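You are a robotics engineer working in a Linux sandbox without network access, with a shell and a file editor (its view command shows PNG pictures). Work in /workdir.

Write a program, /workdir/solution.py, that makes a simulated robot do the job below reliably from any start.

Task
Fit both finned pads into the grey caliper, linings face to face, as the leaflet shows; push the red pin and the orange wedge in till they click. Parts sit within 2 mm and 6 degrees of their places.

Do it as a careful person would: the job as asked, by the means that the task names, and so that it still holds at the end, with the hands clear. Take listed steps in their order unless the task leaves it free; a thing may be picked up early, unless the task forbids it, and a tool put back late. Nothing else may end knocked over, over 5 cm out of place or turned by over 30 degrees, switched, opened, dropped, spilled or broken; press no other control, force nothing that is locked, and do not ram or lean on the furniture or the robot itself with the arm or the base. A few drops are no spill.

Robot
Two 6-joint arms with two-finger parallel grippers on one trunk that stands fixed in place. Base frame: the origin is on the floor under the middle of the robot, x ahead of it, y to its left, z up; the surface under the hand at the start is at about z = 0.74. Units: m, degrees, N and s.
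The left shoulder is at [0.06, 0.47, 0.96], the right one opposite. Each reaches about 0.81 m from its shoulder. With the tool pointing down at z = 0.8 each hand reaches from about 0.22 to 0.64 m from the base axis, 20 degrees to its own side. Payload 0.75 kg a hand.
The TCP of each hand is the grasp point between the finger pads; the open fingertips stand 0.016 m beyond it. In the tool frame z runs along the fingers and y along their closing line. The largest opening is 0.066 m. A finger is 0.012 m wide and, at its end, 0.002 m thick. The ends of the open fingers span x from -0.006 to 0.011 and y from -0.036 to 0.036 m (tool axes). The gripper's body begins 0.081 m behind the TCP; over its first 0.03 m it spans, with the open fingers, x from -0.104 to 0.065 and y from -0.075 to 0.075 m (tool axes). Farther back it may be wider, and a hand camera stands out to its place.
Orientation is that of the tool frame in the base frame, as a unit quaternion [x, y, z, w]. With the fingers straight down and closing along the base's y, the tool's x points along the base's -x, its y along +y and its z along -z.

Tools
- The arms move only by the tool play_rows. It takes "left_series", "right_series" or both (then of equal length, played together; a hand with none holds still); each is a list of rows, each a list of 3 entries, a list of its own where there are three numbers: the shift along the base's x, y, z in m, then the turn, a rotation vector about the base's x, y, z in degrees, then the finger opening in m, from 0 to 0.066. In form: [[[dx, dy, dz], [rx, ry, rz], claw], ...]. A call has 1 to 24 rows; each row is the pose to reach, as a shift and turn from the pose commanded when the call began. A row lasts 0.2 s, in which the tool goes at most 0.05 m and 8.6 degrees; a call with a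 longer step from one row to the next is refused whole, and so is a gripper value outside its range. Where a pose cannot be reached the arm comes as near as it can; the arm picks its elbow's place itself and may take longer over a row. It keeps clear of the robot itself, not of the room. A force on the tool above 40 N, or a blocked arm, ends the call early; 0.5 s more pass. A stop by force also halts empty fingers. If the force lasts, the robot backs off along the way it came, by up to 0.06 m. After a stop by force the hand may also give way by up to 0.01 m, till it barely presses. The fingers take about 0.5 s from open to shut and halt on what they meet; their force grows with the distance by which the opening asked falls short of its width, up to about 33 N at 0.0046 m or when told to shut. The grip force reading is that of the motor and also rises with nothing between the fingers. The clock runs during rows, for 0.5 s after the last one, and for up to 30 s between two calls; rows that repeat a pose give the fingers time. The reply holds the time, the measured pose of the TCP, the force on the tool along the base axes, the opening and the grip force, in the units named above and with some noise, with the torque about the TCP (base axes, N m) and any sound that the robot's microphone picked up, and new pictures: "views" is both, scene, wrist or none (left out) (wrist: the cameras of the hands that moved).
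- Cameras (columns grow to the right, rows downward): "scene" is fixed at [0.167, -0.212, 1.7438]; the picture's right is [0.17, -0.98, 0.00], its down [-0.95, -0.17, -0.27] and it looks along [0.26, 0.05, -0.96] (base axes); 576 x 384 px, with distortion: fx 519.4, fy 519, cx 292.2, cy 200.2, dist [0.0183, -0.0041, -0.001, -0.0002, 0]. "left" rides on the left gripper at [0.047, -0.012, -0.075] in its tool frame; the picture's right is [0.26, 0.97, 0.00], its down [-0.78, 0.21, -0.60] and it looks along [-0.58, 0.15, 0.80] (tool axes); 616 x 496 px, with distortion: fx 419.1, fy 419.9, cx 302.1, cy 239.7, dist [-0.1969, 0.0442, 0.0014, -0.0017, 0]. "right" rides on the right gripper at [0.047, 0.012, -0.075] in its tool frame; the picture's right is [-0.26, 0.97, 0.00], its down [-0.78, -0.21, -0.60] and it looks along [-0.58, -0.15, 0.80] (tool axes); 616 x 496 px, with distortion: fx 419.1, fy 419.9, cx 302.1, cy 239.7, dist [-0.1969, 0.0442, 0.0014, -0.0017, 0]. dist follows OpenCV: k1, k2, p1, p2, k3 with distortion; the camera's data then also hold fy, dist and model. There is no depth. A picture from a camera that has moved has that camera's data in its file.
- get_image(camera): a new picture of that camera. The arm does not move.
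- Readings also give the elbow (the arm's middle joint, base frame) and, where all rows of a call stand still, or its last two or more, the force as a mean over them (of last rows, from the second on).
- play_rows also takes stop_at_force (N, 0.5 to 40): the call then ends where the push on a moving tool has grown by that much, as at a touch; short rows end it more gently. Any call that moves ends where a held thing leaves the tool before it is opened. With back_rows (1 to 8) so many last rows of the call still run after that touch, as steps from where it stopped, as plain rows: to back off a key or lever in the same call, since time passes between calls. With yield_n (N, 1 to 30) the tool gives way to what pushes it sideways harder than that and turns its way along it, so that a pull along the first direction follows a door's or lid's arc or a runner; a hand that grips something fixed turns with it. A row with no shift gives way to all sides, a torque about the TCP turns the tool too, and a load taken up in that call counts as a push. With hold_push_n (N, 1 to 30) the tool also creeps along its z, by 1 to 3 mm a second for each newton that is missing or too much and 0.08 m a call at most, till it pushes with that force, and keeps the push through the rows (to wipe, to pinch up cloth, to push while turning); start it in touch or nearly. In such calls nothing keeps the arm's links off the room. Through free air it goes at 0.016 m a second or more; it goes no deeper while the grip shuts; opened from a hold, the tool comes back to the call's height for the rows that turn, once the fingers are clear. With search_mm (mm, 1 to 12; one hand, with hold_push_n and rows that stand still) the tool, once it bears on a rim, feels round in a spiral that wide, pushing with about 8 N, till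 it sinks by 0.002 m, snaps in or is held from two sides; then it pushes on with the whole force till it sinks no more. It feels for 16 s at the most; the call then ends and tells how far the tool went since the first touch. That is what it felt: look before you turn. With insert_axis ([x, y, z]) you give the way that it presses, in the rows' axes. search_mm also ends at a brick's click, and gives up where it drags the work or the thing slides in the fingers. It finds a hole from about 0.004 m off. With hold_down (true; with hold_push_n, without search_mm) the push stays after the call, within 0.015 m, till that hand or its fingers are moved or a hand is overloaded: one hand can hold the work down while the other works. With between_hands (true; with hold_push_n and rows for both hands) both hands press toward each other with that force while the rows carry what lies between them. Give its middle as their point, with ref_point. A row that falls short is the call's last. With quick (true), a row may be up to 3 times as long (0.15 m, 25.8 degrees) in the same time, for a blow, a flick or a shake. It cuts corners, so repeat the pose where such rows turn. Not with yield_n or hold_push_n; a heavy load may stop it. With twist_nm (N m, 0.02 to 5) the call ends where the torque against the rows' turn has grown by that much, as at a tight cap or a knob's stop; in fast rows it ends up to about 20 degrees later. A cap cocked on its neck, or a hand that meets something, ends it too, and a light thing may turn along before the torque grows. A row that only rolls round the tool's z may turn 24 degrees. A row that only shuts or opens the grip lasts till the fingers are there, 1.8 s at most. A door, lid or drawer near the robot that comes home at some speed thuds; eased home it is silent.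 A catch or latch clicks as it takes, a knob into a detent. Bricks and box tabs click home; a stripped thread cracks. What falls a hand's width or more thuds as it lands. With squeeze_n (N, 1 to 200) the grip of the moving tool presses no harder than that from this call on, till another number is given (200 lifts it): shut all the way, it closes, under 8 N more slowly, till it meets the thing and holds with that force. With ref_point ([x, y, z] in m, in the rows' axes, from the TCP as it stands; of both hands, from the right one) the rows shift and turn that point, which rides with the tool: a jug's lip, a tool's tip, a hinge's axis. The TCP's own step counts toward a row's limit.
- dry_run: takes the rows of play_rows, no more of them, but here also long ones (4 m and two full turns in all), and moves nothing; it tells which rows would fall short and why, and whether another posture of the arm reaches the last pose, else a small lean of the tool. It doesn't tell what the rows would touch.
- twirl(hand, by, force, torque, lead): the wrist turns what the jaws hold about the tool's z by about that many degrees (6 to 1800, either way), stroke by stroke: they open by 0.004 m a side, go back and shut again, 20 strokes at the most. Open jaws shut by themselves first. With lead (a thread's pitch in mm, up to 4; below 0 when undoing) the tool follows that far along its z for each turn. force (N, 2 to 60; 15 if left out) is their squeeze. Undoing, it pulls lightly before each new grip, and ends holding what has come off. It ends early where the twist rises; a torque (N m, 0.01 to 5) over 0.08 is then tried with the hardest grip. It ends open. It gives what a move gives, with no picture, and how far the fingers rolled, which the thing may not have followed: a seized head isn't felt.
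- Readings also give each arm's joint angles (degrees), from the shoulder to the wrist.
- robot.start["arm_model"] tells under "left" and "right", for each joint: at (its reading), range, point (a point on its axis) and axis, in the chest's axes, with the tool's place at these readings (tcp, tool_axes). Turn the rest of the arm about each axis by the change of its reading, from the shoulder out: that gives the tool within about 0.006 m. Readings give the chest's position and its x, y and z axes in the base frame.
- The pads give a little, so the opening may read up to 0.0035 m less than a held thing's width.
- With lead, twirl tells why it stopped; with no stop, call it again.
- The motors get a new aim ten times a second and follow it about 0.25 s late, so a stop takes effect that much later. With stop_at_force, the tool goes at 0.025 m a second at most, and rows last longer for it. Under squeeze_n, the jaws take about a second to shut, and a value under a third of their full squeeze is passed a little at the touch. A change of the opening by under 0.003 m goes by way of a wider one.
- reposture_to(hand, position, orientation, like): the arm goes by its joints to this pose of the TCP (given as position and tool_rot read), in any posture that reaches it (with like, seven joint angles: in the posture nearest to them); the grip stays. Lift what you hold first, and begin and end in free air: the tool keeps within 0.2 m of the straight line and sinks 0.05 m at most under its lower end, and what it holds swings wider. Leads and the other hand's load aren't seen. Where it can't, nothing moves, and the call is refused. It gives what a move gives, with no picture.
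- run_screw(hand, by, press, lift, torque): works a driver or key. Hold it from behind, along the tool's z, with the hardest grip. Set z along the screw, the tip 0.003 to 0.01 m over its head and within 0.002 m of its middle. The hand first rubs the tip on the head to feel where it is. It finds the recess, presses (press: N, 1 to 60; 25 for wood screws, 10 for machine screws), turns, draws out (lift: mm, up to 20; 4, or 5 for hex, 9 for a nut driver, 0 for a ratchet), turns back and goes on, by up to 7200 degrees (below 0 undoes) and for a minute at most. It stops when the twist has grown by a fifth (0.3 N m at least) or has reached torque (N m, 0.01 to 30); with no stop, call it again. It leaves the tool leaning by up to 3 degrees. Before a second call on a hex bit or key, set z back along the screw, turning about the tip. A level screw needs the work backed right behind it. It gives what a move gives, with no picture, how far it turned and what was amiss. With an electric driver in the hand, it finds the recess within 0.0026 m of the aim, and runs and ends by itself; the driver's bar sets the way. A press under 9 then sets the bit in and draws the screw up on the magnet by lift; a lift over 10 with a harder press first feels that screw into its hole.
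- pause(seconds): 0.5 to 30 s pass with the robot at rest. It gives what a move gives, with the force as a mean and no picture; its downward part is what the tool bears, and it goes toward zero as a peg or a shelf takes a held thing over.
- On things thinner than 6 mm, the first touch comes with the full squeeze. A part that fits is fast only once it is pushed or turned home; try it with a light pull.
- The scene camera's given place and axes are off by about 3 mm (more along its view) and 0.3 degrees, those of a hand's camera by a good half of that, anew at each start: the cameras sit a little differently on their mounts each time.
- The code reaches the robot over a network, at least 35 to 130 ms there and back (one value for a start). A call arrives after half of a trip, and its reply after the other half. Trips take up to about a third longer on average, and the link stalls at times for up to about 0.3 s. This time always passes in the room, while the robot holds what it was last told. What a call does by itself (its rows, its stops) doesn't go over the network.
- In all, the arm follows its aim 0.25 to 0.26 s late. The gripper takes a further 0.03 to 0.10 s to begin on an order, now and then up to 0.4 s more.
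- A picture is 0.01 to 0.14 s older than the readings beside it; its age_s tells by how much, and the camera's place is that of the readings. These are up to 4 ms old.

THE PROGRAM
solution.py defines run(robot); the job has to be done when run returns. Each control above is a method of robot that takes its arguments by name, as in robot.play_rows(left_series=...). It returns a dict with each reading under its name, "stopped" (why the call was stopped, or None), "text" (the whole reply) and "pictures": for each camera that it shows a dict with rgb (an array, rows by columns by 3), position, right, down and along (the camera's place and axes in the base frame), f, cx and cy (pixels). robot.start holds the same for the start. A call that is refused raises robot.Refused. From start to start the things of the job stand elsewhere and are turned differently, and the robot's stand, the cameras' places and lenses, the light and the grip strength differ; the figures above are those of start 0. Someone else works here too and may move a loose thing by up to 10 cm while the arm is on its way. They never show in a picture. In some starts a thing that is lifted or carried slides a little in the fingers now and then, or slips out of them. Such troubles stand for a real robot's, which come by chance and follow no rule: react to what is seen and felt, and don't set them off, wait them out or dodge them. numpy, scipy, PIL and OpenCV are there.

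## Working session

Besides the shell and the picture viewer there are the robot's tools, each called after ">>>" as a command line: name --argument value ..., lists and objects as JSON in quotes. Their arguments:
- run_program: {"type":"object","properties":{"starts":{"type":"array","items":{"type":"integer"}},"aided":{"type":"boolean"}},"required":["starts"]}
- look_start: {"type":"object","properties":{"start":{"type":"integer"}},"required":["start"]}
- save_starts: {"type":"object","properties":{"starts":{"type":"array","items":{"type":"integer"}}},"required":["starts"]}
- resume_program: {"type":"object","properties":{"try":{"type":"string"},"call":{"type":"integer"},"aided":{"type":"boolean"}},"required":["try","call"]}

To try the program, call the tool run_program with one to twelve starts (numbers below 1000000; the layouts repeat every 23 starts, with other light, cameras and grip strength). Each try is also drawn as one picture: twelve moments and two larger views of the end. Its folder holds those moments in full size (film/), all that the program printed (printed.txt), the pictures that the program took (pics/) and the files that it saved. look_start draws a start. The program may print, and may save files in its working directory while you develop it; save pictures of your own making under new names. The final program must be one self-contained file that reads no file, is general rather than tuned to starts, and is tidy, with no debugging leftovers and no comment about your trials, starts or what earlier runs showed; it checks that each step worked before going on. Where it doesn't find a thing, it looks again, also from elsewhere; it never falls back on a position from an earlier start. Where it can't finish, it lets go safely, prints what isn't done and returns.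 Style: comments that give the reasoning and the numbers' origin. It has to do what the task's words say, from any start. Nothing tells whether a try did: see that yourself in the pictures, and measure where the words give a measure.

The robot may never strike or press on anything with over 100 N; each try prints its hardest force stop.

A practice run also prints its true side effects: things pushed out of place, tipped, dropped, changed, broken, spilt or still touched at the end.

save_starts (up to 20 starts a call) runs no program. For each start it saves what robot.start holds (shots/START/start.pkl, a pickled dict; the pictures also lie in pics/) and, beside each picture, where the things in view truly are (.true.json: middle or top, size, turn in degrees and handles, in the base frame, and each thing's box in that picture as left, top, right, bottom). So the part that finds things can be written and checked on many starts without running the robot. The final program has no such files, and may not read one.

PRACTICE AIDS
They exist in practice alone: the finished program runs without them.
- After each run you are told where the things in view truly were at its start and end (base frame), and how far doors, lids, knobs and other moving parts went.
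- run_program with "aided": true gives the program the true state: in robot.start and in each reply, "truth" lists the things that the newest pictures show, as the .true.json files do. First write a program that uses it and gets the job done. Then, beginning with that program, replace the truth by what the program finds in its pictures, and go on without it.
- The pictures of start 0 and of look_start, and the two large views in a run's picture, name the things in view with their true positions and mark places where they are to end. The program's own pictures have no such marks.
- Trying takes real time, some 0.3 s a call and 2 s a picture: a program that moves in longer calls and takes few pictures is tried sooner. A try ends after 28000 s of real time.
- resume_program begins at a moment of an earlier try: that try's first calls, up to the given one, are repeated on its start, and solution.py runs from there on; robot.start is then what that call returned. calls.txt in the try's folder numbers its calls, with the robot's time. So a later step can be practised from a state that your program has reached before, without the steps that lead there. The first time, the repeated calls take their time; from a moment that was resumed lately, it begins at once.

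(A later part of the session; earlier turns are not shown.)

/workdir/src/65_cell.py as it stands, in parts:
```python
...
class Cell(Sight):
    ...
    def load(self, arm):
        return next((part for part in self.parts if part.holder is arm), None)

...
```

>>> run_program --starts '[276,277,278,279,280,281,282,283]'

```text
start 276: the program ran to its end; ended at 636 s after 259 calls; force stops 0; side effects: none; picture: runs/044_start276/film.png
truly, at the start (base frame, m): finned pad middle [0.412, -0.123, 0.743], turned -56.0 degrees; finned pad middle [0.401, -0.014, 0.749], turned 179.0 degrees; pad pin middle [0.407, -0.224, 0.766], turned -5.0 degrees; transport wedge middle [0.471, -0.252, 0.779], turned -109.0 degrees; pad board middle [0.342, -0.01, 0.752], turned -91.0 degrees; bar end stopper middle [0.4, 0.292, 0.768], turned -90.0 degrees; pin board middle [0.439, -0.239, 0.754], turned -109.0 degrees; brake leaflet middle [0.689, -0.052, 0.873], turned -95.0 degrees; lock collar middle [0.4, 0.353, 0.772], turned 2.0 degrees; chain box middle [0.375, -0.38, 0.754], turned -2.0 degrees; cleat box middle [0.36, -0.46, 0.753], turned 3.0 degrees
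truly, at the end (base frame, m): finned pad middle [0.5, -0.063, 0.834], turned 90.0 degrees; finned pad middle [0.5, -0.077, 0.834], turned -90.0 degrees; pad pin middle [0.5, -0.077, 0.836], turned 0.0 degrees; transport wedge middle [0.5, -0.07, 0.847], turned -91.0 degrees; bar end stopper middle [0.4, 0.292, 0.768], turned -90.0 degrees; chain box middle [0.375, -0.38, 0.754], turned -2.0 degrees; flanged grip middle [0.4, 0.447, 0.772], turned -3.0 degrees; right grip rest middle [0.4, 0.41, 0.756], turned -90.0 degrees; cleat box middle [0.36, -0.46, 0.753], turned 3.0 degrees; sealant bottle middle [0.335, -0.535, 0.777], turned -90.0 degrees; pin board middle [0.439, -0.24, 0.754], turned -109.0 degrees; address label middle [0.54, -0.44, 0.815], turned -90.0 degrees; rim tape roll middle [0.42, -0.535, 0.753], turned -90.0 degrees; label feeder middle [0.566, -0.44, 0.777], turned -90.0 degrees; pad board middle [0.342, -0.01, 0.752], turned -91.0 degrees
truly, parts that move: shipping carton left bottom flap turns from 90 (shut) to 0 (open) degrees: 0 at the start, 0 to 0 on the way, 0 at the end; shipping carton left wall turns from 90 (shut) to 0 (open) degrees: 2 at the start, 2 to 2 on the way, 2 at the end
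Both pads, the pin and the wedge are fitted.

start 277: the program ran to its end; ended at 470 s after 201 calls; force stops 0; side effects: none; picture: runs/044_start277/film.png
truly, at the start (base frame, m): finned pad middle [0.497, 0.204, 0.743], turned 157.0 degrees; finned pad middle [0.359, 0.049, 0.743], turned 180.0 degrees; pad pin middle [0.293, -0.063, 0.766], turned 22.0 degrees; transport wedge middle [0.363, -0.058, 0.779], turned -82.0 degrees; pad board middle [0.313, 0.12, 0.752], turned -120.0 degrees; pin board middle [0.328, -0.062, 0.754], turned -82.0 degrees; brake leaflet middle [0.662, 0.183, 0.873], turned -91.0 degrees; chain box middle [0.325, -0.23, 0.754], turned -2.0 degrees; bar end stopper middle [0.35, 0.442, 0.768], turned -90.0 degrees; address label middle [0.49, -0.29, 0.815], turned -90.0 degrees; cleat box middle [0.31, -0.31, 0.753], turned 3.0 degrees; lock collar middle [0.35, 0.503, 0.772], turned 2.0 degrees; sealant bottle middle [0.285, -0.385, 0.777], turned -90.0 degrees; label feeder middle [0.516, -0.29, 0.777], turned -90.0 degrees; rim tape roll middle [0.37, -0.385, 0.753], turned -90.0 degrees
truly, at the end (base frame, m): finned pad middle [0.45, 0.073, 0.834], turned -90.0 degrees; finned pad middle [0.45, 0.087, 0.834], turned 90.0 degrees; pad pin middle [0.45, 0.073, 0.837], turned -1.0 degrees; transport wedge middle [0.45, 0.08, 0.847], turned -90.0 degrees; sealant bottle middle [0.285, -0.385, 0.777], turned -90.0 degrees; cleat box middle [0.31, -0.31, 0.753], turned 3.0 degrees; bar end stopper middle [0.35, 0.442, 0.768], turned -90.0 degrees; rim tape roll middle [0.37, -0.385, 0.753], turned -90.0 degrees; address label middle [0.49, -0.29, 0.815], turned -90.0 degrees; chain box middle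 [0.325, -0.23, 0.754], turned -2.0 degrees; lock collar middle [0.35, 0.503, 0.772], turned 2.0 degrees; label feeder middle [0.516, -0.29, 0.777], turned -90.0 degrees; shipping carton left bottom flap middle [0.328, -0.535, 0.748], turned to 0.0 degrees (shut 90.0, open 0.0); pad board middle [0.313, 0.12, 0.752], turned -120.0 degrees; shipping carton left wall middle [0.415, -0.535, 0.748], turned to 2.0 degrees (shut 90.0, open 0.0); right grip rest middle [0.35, 0.56, 0.756], turned -90.0 degrees
truly, parts that move: shipping carton left bottom flap turns from 90 (shut) to 0 (open) degrees: 0 at the start, 0 to 0 on the way, 0 at the end; shipping carton left wall turns from 90 (shut) to 0 (open) degrees: 2 at the start, 2 to 2 on the way, 2 at the end; shipping carton front bottom flap turns from 90 (shut) to 0 (open) degrees: 0 at the start, 0 to 0 on the way, 0 at the end
Both pads, the pin and the wedge are fitted.

start 278: the program ran to its end; ended at 638 s after 265 calls; force stops 0; side effects: none; picture: runs/044_start278/film.png
truly, at the start (base frame, m): finned pad middle [0.312, 0.078, 0.743], turned -24.0 degrees; finned pad middle [0.401, 0.208, 0.751], turned -118.0 degrees; pad pin middle [0.389, -0.174, 0.766], turned -22.0 degrees; transport wedge middle [0.443, -0.219, 0.779], turned -126.0 degrees; pin board middle [0.415, -0.198, 0.754], turned -126.0 degrees; chain box middle [0.325, -0.33, 0.754], turned -2.0 degrees; pad board middle [0.39, 0.14, 0.752], turned -81.0 degrees; address label middle [0.49, -0.39, 0.815], turned -90.0 degrees; cleat box middle [0.31, -0.41, 0.753], turned 3.0 degrees; label feeder middle [0.516, -0.39, 0.777], turned -90.0 degrees; brake leaflet middle [0.66, 0.051, 0.873], turned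 -83.0 degrees; bar end stopper middle [0.35, 0.342, 0.768], turned -90.0 degrees; sealant bottle middle [0.285, -0.485, 0.777], turned -90.0 degrees; rim tape roll middle [0.37, -0.485, 0.753], turned -90.0 degrees
truly, at the end (base frame, m): finned pad middle [0.45, -0.027, 0.834], turned -90.0 degrees; finned pad middle [0.45, -0.013, 0.834], turned 90.0 degrees; pad pin middle [0.45, -0.028, 0.837], turned -1.0 degrees; transport wedge middle [0.45, -0.02, 0.847], turned -90.0 degrees; bar end stopper middle [0.35, 0.342, 0.768], turned -90.0 degrees; lock collar middle [0.35, 0.403, 0.772], turned 2.0 degrees; chain box middle [0.325, -0.33, 0.754], turned -2.0 degrees; cleat box middle [0.31, -0.41, 0.753], turned 3.0 degrees; address label middle [0.49, -0.39, 0.815], turned -90.0 degrees; sealant bottle middle [0.285, -0.485, 0.777], turned -90.0 degrees; flanged grip middle [0.35, 0.497, 0.772], turned -3.0 degrees; right grip rest middle [0.35, 0.46, 0.756], turned -90.0 degrees; rim tape roll middle [0.37, -0.485, 0.753], turned -90.0 degrees; pin board middle [0.416, -0.198, 0.754], turned -126.0 degrees; label feeder middle [0.516, -0.39, 0.777], turned -90.0 degrees; pad board middle [0.39, 0.14, 0.752], turned -81.0 degrees
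truly, parts that move: shipping carton left bottom flap turns from 90 (shut) to 0 (open) degrees: 0 at the start, 0 to 0 on the way, 0 at the end; shipping carton left wall turns from 90 (shut) to 0 (open) degrees: 2 at the start, 2 to 2 on the way, 2 at the end; shipping carton front bottom flap turns from 90 (shut) to 0 (open) degrees: 0 at the start, 0 to 0 on the way, 0 at the end
Both pads, the pin and the wedge are fitted.

start 279: the program ran to its end; ended at 557 s after 236 calls; force stops 0; side effects: none; picture: runs/044_start279/film.png
truly, at the start (base frame, m): finned pad middle [0.382, 0.002, 0.743], turned -125.0 degrees; finned pad middle [0.423, 0.094, 0.743], turned 121.0 degrees; pad pin middle [0.332, -0.153, 0.766], turned -2.0 degrees; transport wedge middle [0.398, -0.177, 0.779], turned -106.0 degrees; pad board middle [0.361, 0.08, 0.752], turned -70.0 degrees; bar end stopper middle [0.35, 0.292, 0.768], turned -90.0 degrees; lock collar middle [0.35, 0.353, 0.772], turned 2.0 degrees; pin board middle [0.364, -0.166, 0.754], turned -106.0 degrees; brake leaflet middle [0.645, 0.013, 0.873], turned -98.0 degrees; chain box middle [0.325, -0.38, 0.754], turned -2.0 degrees; right grip rest middle [0.35, 0.41, 0.756], turned -90.0 degrees; address label middle [0.49, -0.44, 0.815], turned -90.0 degrees; flanged grip middle [0.35, 0.447, 0.772], turned -3.0 degrees; cleat box middle [0.31, -0.46, 0.753], turned 3.0 degrees
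truly, at the end (base frame, m): finned pad middle [0.45, -0.077, 0.834], turned -90.0 degrees; finned pad middle [0.45, -0.063, 0.835], turned 90.0 degrees; pad pin middle [0.45, -0.078, 0.836], turned 1.0 degrees; transport wedge middle [0.45, -0.07, 0.847], turned -90.0 degrees; lock collar middle [0.35, 0.353, 0.772], turned 2.0 degrees; bar end stopper middle [0.35, 0.292, 0.768], turned -90.0 degrees; chain box middle [0.325, -0.38, 0.754], turned -2.0 degrees; flanged grip middle [0.35, 0.447, 0.772], turned -3.0 degrees; right grip rest middle [0.35, 0.41, 0.756], turned -90.0 degrees; cleat box middle [0.31, -0.46, 0.753], turned 3.0 degrees; address label middle [0.49, -0.44, 0.815], turned -90.0 degrees; sealant bottle middle [0.285, -0.535, 0.777], turned -90.0 degrees; pin board middle [0.366, -0.166, 0.754], turned -106.0 degrees; rim tape roll middle [0.37, -0.535, 0.753], turned -90.0 degrees; label feeder middle [0.516, -0.44, 0.777], turned -90.0 degrees; pad board middle [0.361, 0.08, 0.752], turned -70.0 degrees
truly, parts that move: shipping carton left bottom flap turns from 90 (shut) to 0 (open) degrees: 0 at the start, 0 to 0 on the way, 0 at the end
Both pads, the pin and the wedge are fitted.

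start 280: the program ran to its end; ended at 706 s after 294 calls; force stops 0; side effects: none; picture: runs/044_start280/film.png
truly, at the start (base frame, m): finned pad middle [0.42, -0.005, 0.749], turned 92.0 degrees; finned pad middle [0.321, 0.258, 0.743], turned 164.0 degrees; pad pin middle [0.388, -0.111, 0.766], turned 24.0 degrees; transport wedge middle [0.458, -0.103, 0.779], turned -80.0 degrees; pad board middle [0.4, 0.165, 0.752], turned -90.0 degrees; pin board middle [0.424, -0.109, 0.754], turned -80.0 degrees; bar end stopper middle [0.35, 0.392, 0.768], turned -90.0 degrees; chain box middle [0.325, -0.28, 0.754], turned -2.0 degrees; lock collar middle [0.35, 0.453, 0.772], turned 2.0 degrees; address label middle [0.49, -0.34, 0.815], turned -90.0 degrees; cleat box middle [0.31, -0.36, 0.753], turned 3.0 degrees; brake leaflet middle [0.665, -0.011, 0.873], turned -89.0 degrees; sealant bottle middle [0.285, -0.435, 0.777], turned -90.0 degrees; label feeder middle [0.516, -0.34, 0.777], turned -90.0 degrees
truly, at the end (base frame, m): finned pad middle [0.45, 0.037, 0.834], turned 90.0 degrees; finned pad middle [0.45, 0.023, 0.834], turned -90.0 degrees; pad pin middle [0.45, 0.023, 0.836], turned 1.0 degrees; transport wedge middle [0.45, 0.03, 0.847], turned -90.0 degrees; bar end stopper middle [0.35, 0.392, 0.768], turned -90.0 degrees; sealant bottle middle [0.285, -0.435, 0.777], turned -90.0 degrees; cleat box middle [0.31, -0.36, 0.753], turned 3.0 degrees; address label middle [0.49, -0.34, 0.815], turned -90.0 degrees; chain box middle [0.325, -0.28, 0.754], turned -2.0 degrees; lock collar middle [0.35, 0.453, 0.772], turned 2.0 degrees; rim tape roll middle [0.37, -0.435, 0.753], turned -90.0 degrees; label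 feeder middle [0.516, -0.34, 0.777], turned -90.0 degrees; right grip rest middle [0.35, 0.51, 0.756], turned -90.0 degrees; flanged grip middle [0.35, 0.547, 0.772], turned -3.0 degrees; pad board middle [0.4, 0.165, 0.752], turned -90.0 degrees; shipping carton left bottom flap middle [0.328, -0.585, 0.748], turned to 0.0 degrees (shut 90.0, open 0.0)
truly, parts that move: shipping carton left bottom flap turns from 90 (shut) to 0 (open) degrees: 0 at the start, 0 to 0 on the way, 0 at the end; shipping carton left wall turns from 90 (shut) to 0 (open) degrees: 2 at the start, 2 to 2 on the way, 2 at the end; shipping carton front bottom flap turns from 90 (shut) to 0 (open) degrees: 0 at the start, 0 to 0 on the way, 0 at the end
Trouble: there is no room for the fingers at the pad.
Both pads, the pin and the wedge are fitted.

start 281: the program ran to its end; ended at 537 s after 225 calls; force stops 0; side effects: none; picture: runs/044_start281/film.png
truly, at the start (base frame, m): finned pad middle [0.328, 0.058, 0.743], turned 118.0 degrees; finned pad middle [0.509, 0.05, 0.743], turned -51.0 degrees; pad pin middle [0.367, -0.245, 0.766], turned 4.0 degrees; transport wedge middle [0.435, -0.262, 0.779], turned -100.0 degrees; pad board middle [0.4, 0.065, 0.752], turned -90.0 degrees; bar end stopper middle [0.35, 0.292, 0.768], turned -90.0 degrees; brake leaflet middle [0.651, -0.076, 0.873], turned -96.0 degrees; lock collar middle [0.35, 0.353, 0.772], turned 2.0 degrees; pin board middle [0.401, -0.255, 0.754], turned -100.0 degrees; chain box middle [0.325, -0.38, 0.754], turned -2.0 degrees; address label middle [0.49, -0.44, 0.815], turned -90.0 degrees
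truly, at the end (base frame, m): finned pad middle [0.45, -0.077, 0.835], turned -90.0 degrees; finned pad middle [0.45, -0.063, 0.834], turned 90.0 degrees; pad pin middle [0.45, -0.077, 0.837], turned -10.0 degrees; transport wedge middle [0.45, -0.07, 0.847], turned 90.0 degrees; lock collar middle [0.35, 0.353, 0.772], turned 2.0 degrees; bar end stopper middle [0.35, 0.292, 0.768], turned -90.0 degrees; chain box middle [0.325, -0.38, 0.754], turned -2.0 degrees; flanged grip middle [0.35, 0.447, 0.772], turned -3.0 degrees; right grip rest middle [0.35, 0.41, 0.756], turned -90.0 degrees; cleat box middle [0.31, -0.46, 0.753], turned 3.0 degrees; address label middle [0.49, -0.44, 0.815], turned -90.0 degrees; pin board middle [0.4, -0.255, 0.754], turned -100.0 degrees; sealant bottle middle [0.285, -0.535, 0.777], turned -90.0 degrees; rim tape roll middle [0.37, -0.535, 0.753], turned -90.0 degrees; label feeder middle [0.516, -0.44, 0.777], turned -90.0 degrees; pad board middle [0.4, 0.065, 0.752], turned -90.0 degrees
truly, parts that move: shipping carton left bottom flap turns from 90 (shut) to 0 (open) degrees: 0 at the start, 0 to 0 on the way, 0 at the end
Both pads, the pin and the wedge are fitted.

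start 282: the program ran to its end; ended at 697 s after 302 calls; force stops 0; side effects: none; picture: runs/044_start282/film.png
truly, at the start (base frame, m): finned pad middle [0.456, 0.273, 0.743], turned 124.0 degrees; finned pad middle [0.293, -0.039, 0.743], turned -173.0 degrees; pad pin middle [0.393, -0.069, 0.766], turned 10.0 degrees; transport wedge middle [0.463, -0.077, 0.779], turned -93.0 degrees; pin board middle [0.428, -0.075, 0.754], turned -93.0 degrees; chain box middle [0.325, -0.23, 0.754], turned -2.0 degrees; address label middle [0.49, -0.29, 0.815], turned -90.0 degrees; pad board middle [0.4, 0.215, 0.752], turned -90.0 degrees; cleat box middle [0.31, -0.31, 0.753], turned 3.0 degrees; label feeder middle [0.516, -0.29, 0.777], turned -90.0 degrees; sealant bottle middle [0.285, -0.385, 0.777], turned -90.0 degrees; rim tape roll middle [0.37, -0.385, 0.753], turned -90.0 degrees; brake leaflet middle [0.661, 0.12, 0.873], turned -96.0 degrees; bar end stopper middle [0.35, 0.442, 0.768], turned -90.0 degrees
truly, at the end (base frame, m): finned pad middle [0.45, 0.087, 0.834], turned 90.0 degrees; finned pad middle [0.45, 0.073, 0.834], turned -90.0 degrees; pad pin middle [0.45, 0.072, 0.837], turned -1.0 degrees; transport wedge middle [0.45, 0.08, 0.847], turned 90.0 degrees; sealant bottle middle [0.285, -0.385, 0.777], turned -90.0 degrees; cleat box middle [0.31, -0.31, 0.753], turned 3.0 degrees; rim tape roll middle [0.37, -0.385, 0.753], turned -90.0 degrees; address label middle [0.49, -0.29, 0.815], turned -90.0 degrees; chain box middle [0.325, -0.23, 0.754], turned -2.0 degrees; pad board middle [0.4, 0.215, 0.752], turned -90.0 degrees; label feeder middle [0.516, -0.29, 0.777], turned -90.0 degrees; shipping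 carton left bottom flap middle [0.328, -0.535, 0.748], turned to 0.0 degrees (shut 90.0, open 0.0); shipping carton left wall middle [0.415, -0.535, 0.748], turned to 2.0 degrees (shut 90.0, open 0.0); right grip rest middle [0.35, 0.56, 0.756], turned -90.0 degrees; shipping carton front bottom flap middle [0.324, -0.565, 0.742], turned to 0.0 degrees (shut 90.0, open 0.0); flanged grip middle [0.35, 0.597, 0.772], turned -3.0 degrees
truly, parts that move: shipping carton left wall turns from 90 (shut) to 0 (open) degrees: 2 at the start, 2 to 2 on the way, 2 at the end; shipping carton left top flap turns from 90 (shut) to 0 (open) degrees: 0 at the start, 0 to 0 on the way, 0 at the end; shipping carton front top flap turns from 90 (shut) to 0 (open) degrees: 0 at the start, 0 to 0 on the way, 0 at the end; shipping carton left bottom flap turns from 90 (shut) to 0 (open) degrees: 0 at the start, 0 to 0 on the way, 0 at the end; shipping carton front bottom flap turns from 90 (shut) to 0 (open) degrees: 0 at the start, 0 to 0 on the way, 0 at the end
Both pads, the pin and the wedge are fitted.

start 283: the program ran to its end; ended at 599 s after 252 calls; force stops 0; side effects: none; picture: runs/044_start283/film.png
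truly, at the start (base frame, m): finned pad middle [0.398, 0.163, 0.743], turned 69.0 degrees; finned pad middle [0.298, -0.014, 0.743], turned 175.0 degrees; pad pin middle [0.268, -0.139, 0.766], turned 32.0 degrees; transport wedge middle [0.335, -0.121, 0.779], turned -71.0 degrees; pad board middle [0.4, 0.065, 0.752], turned -90.0 degrees; pin board middle [0.302, -0.131, 0.754], turned -71.0 degrees; bar end stopper middle [0.35, 0.292, 0.768], turned -90.0 degrees; chain box middle [0.325, -0.38, 0.754], turned -2.0 degrees; address label middle [0.49, -0.44, 0.815], turned -90.0 degrees; lock collar middle [0.35, 0.353, 0.772], turned 2.0 degrees; cleat box middle [0.31, -0.46, 0.753], turned 3.0 degrees; brake leaflet middle [0.639, -0.014, 0.873], turned -87.0 degrees; label feeder middle [0.516, -0.44, 0.777], turned -90.0 degrees; sealant bottle middle [0.285, -0.535, 0.777], turned -90.0 degrees
truly, at the end (base frame, m): finned pad middle [0.45, -0.063, 0.834], turned 90.0 degrees; finned pad middle [0.45, -0.077, 0.834], turned -90.0 degrees; pad pin middle [0.45, -0.077, 0.836], turned 0.0 degrees; transport wedge middle [0.45, -0.07, 0.847], turned -90.0 degrees; lock collar middle [0.35, 0.353, 0.772], turned 2.0 degrees; bar end stopper middle [0.35, 0.292, 0.768], turned -90.0 degrees; flanged grip middle [0.35, 0.447, 0.772], turned -3.0 degrees; chain box middle [0.325, -0.38, 0.754], turned -2.0 degrees; right grip rest middle [0.35, 0.41, 0.756], turned -90.0 degrees; cleat box middle [0.31, -0.46, 0.753], turned 3.0 degrees; address label middle [0.49, -0.44, 0.815], turned -90.0 degrees; sealant bottle middle [0.285, -0.535, 0.777], turned -90.0 degrees; rim tape roll middle [0.37, -0.535, 0.753], turned -90.0 degrees; pin board middle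 [0.303, -0.131, 0.754], turned -71.0 degrees; label feeder middle [0.516, -0.44, 0.777], turned -90.0 degrees; pad board middle [0.4, 0.065, 0.752], turned -90.0 degrees
truly, parts that move: shipping carton left bottom flap turns from 90 (shut) to 0 (open) degrees: 0 at the start, 0 to 0 on the way, 0 at the end
Trouble: the left arm does not reach [280.  -8. 771.].
Both pads, the pin and the wedge are fitted.
```

```bash
cd /workdir && ls runs/044_start281 runs/044_start281/film; ls runs/044_start281/pics | tail -12; cat dev/sum.sh; cat dev/big.py
```

```text
runs/044_start281:
calls.txt
film
film.png
pics
printed.txt
solution.py

runs/044_start281/film:
00_0s.png
01_16s.png
02_49s.png
03_107s.png
04_134s.png
05_173s.png
06_204s.png
07_263s.png
08_311s.png
09_370s.png
10_464s.png
11_537s.png
235_left.json
235_left.png
238_right.json
238_right.png
239_left.json
239_left.png
242_left.json
242_left.png
257_right.json
257_right.png
259_right.json
259_right.png
#!/bin/bash
# sum.sh RUN : one line of events per start
for d in runs/$(printf %03d $1)_start*; do echo -n "${d#*start}: "; awk '
/ survey/{printf "SURVEY "} / plan /{printf "%s%s ", ($0~/left/?"l":"r"), ($0~/relay/?"R":"")} / lay_down/{printf "lay "} / insert /{printf "<%s> ", $NF; pend=0}
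/ push .* [0-9]*N miss/{p=$0} /entered False/{f++; if(f%2)printf "x"} / press /{printf "press "} /STOPPED/{printf "STOP "} /heard/{printf "%s ", substr($NF,1,4)} /NOT SEEN/{printf "?%s ",$6}
/Trouble/{printf "T%s] ", $1} /end; cpu/{printf "| %s %s\n",$2,$NF}' $d/trace.txt; done
from lib import *
ims=[]; M=int(os.environ.get('M',15)); S=int(os.environ.get('S',400))
for a in sys.argv[1:]:
    r,s,ns=a.split(':')
    for i in ns.split(','):
        e=runlog(int(r),int(s))['sees'][int(i)]; v,o=view_of(int(r),int(s),e)
        px=v.project(place(e['at'],SHAPES[e['thing']].corners)); bx=np.r_[np.maximum(px.min(0)-M,0),np.minimum(px.max(0)+M,[616,496])].astype(int)
        me=(SHAPES[e['thing']],e['at'])
        im=draw(v,[(*me,o)]+([(*o[0],[me]+o[1:])] if os.environ.get('C') else []),bx,size=(S,S),g=.55); cv2.putText(im,f'{s}:{i}',(2,14),0,.5,(255,255,0)); ims.append(im)
out(ims,1600//S)
```

View /workdir/runs/044_start281/film.png

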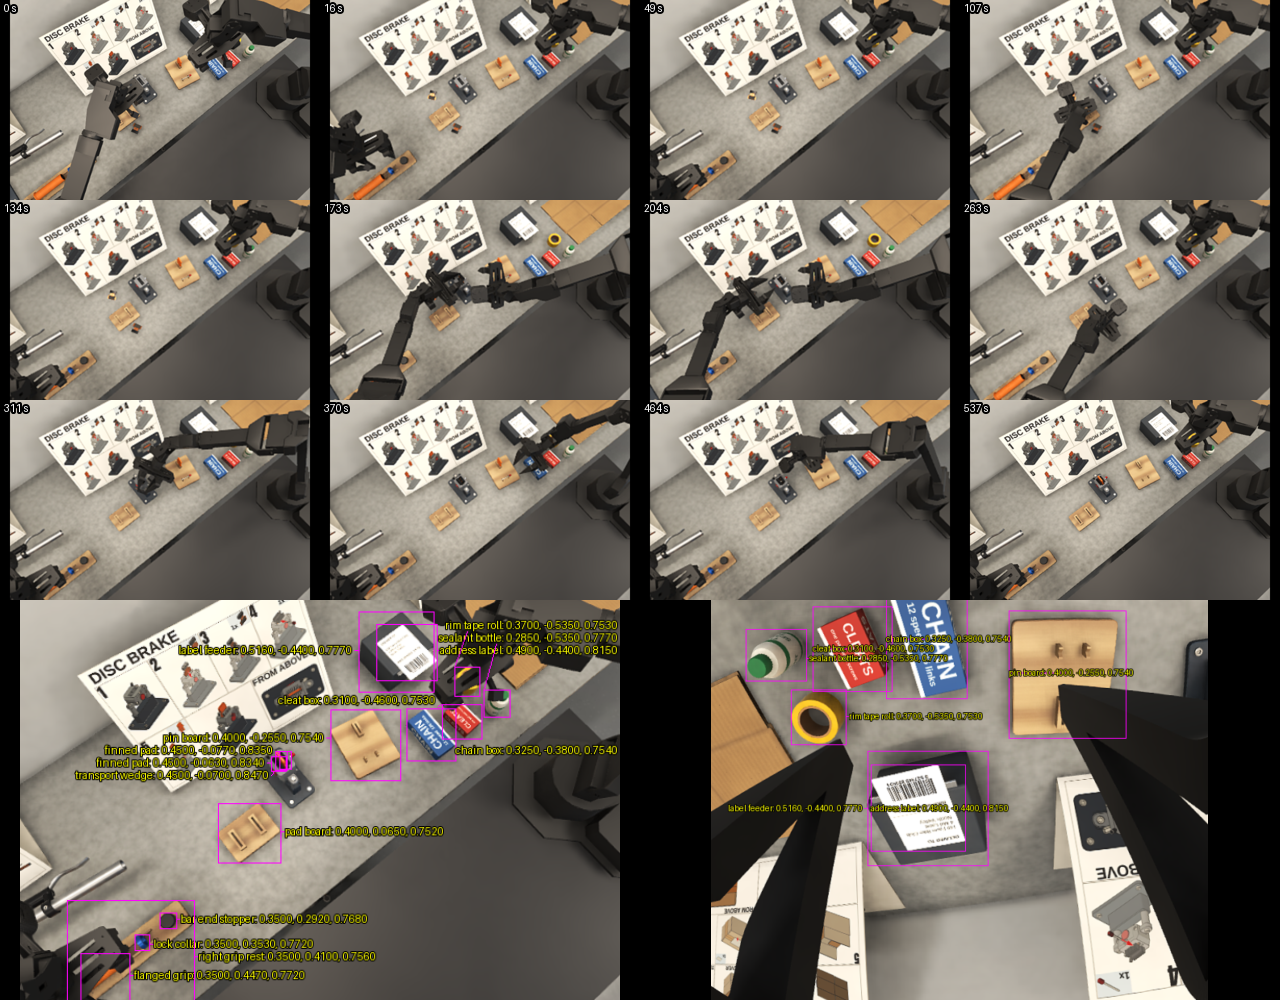

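```bash
cd /workdir && cat > /tmp/z.py <<'E'
import cv2,json,glob,numpy as np,sys
def crop(f,cal):
    j=json.load(open(f[:-4]+'.json')); im=cv2.imread(f)
    p=np.array(cal)-np.array(j['position']); R=np.array([j['right'],j['down'],j['along']]); q=R@p
    u=j['cx']+j['f']*q[0]/q[2]; v=j['cy']+j['f']*q[1]/q[2]
    r=int(j['f']*0.045/q[2])
    M=np.array([[400/(2*r),0,-(u-r)*400/(2*r)],[0,400/(2*r),-(v-r)*400/(2*r)]])
    o=cv2.warpAffine(im,M,(400,400),flags=cv2.INTER_CUBIC)
    o=(255*(o/255.)**.7).astype('uint8')
    cv2.putText(o,f[9:17]+f[-14:],(2,14),0,.5,(0,255,255))
    return o
rows=[]
for d,cal in [('044_start281',(.45,-.07,.836)),('044_start279',(.45,-.07,.836))]:
    fs=sorted(glob.glob(f'runs/{d}/pics/*_[lr]*.png'))[-8:]
    ims=[crop(f,cal) for f in fs]
    rows+= [np.hstack(ims[:4]),np.hstack(ims[4:])]
cv2.imwrite('/tmp/z.png',np.vstack(rows))
E
python3 /tmp/z.py; grep -n -i -E "click|sound|heard" runs/044_start281/calls.txt | head; tail -5 runs/044_start281/calls.txt
```

```text
221 525.2 s play_rows
222 530.1 s play_rows
223 530.9 s play_rows
224 535.4 s play_rows
225 536.8 s play_rows
```

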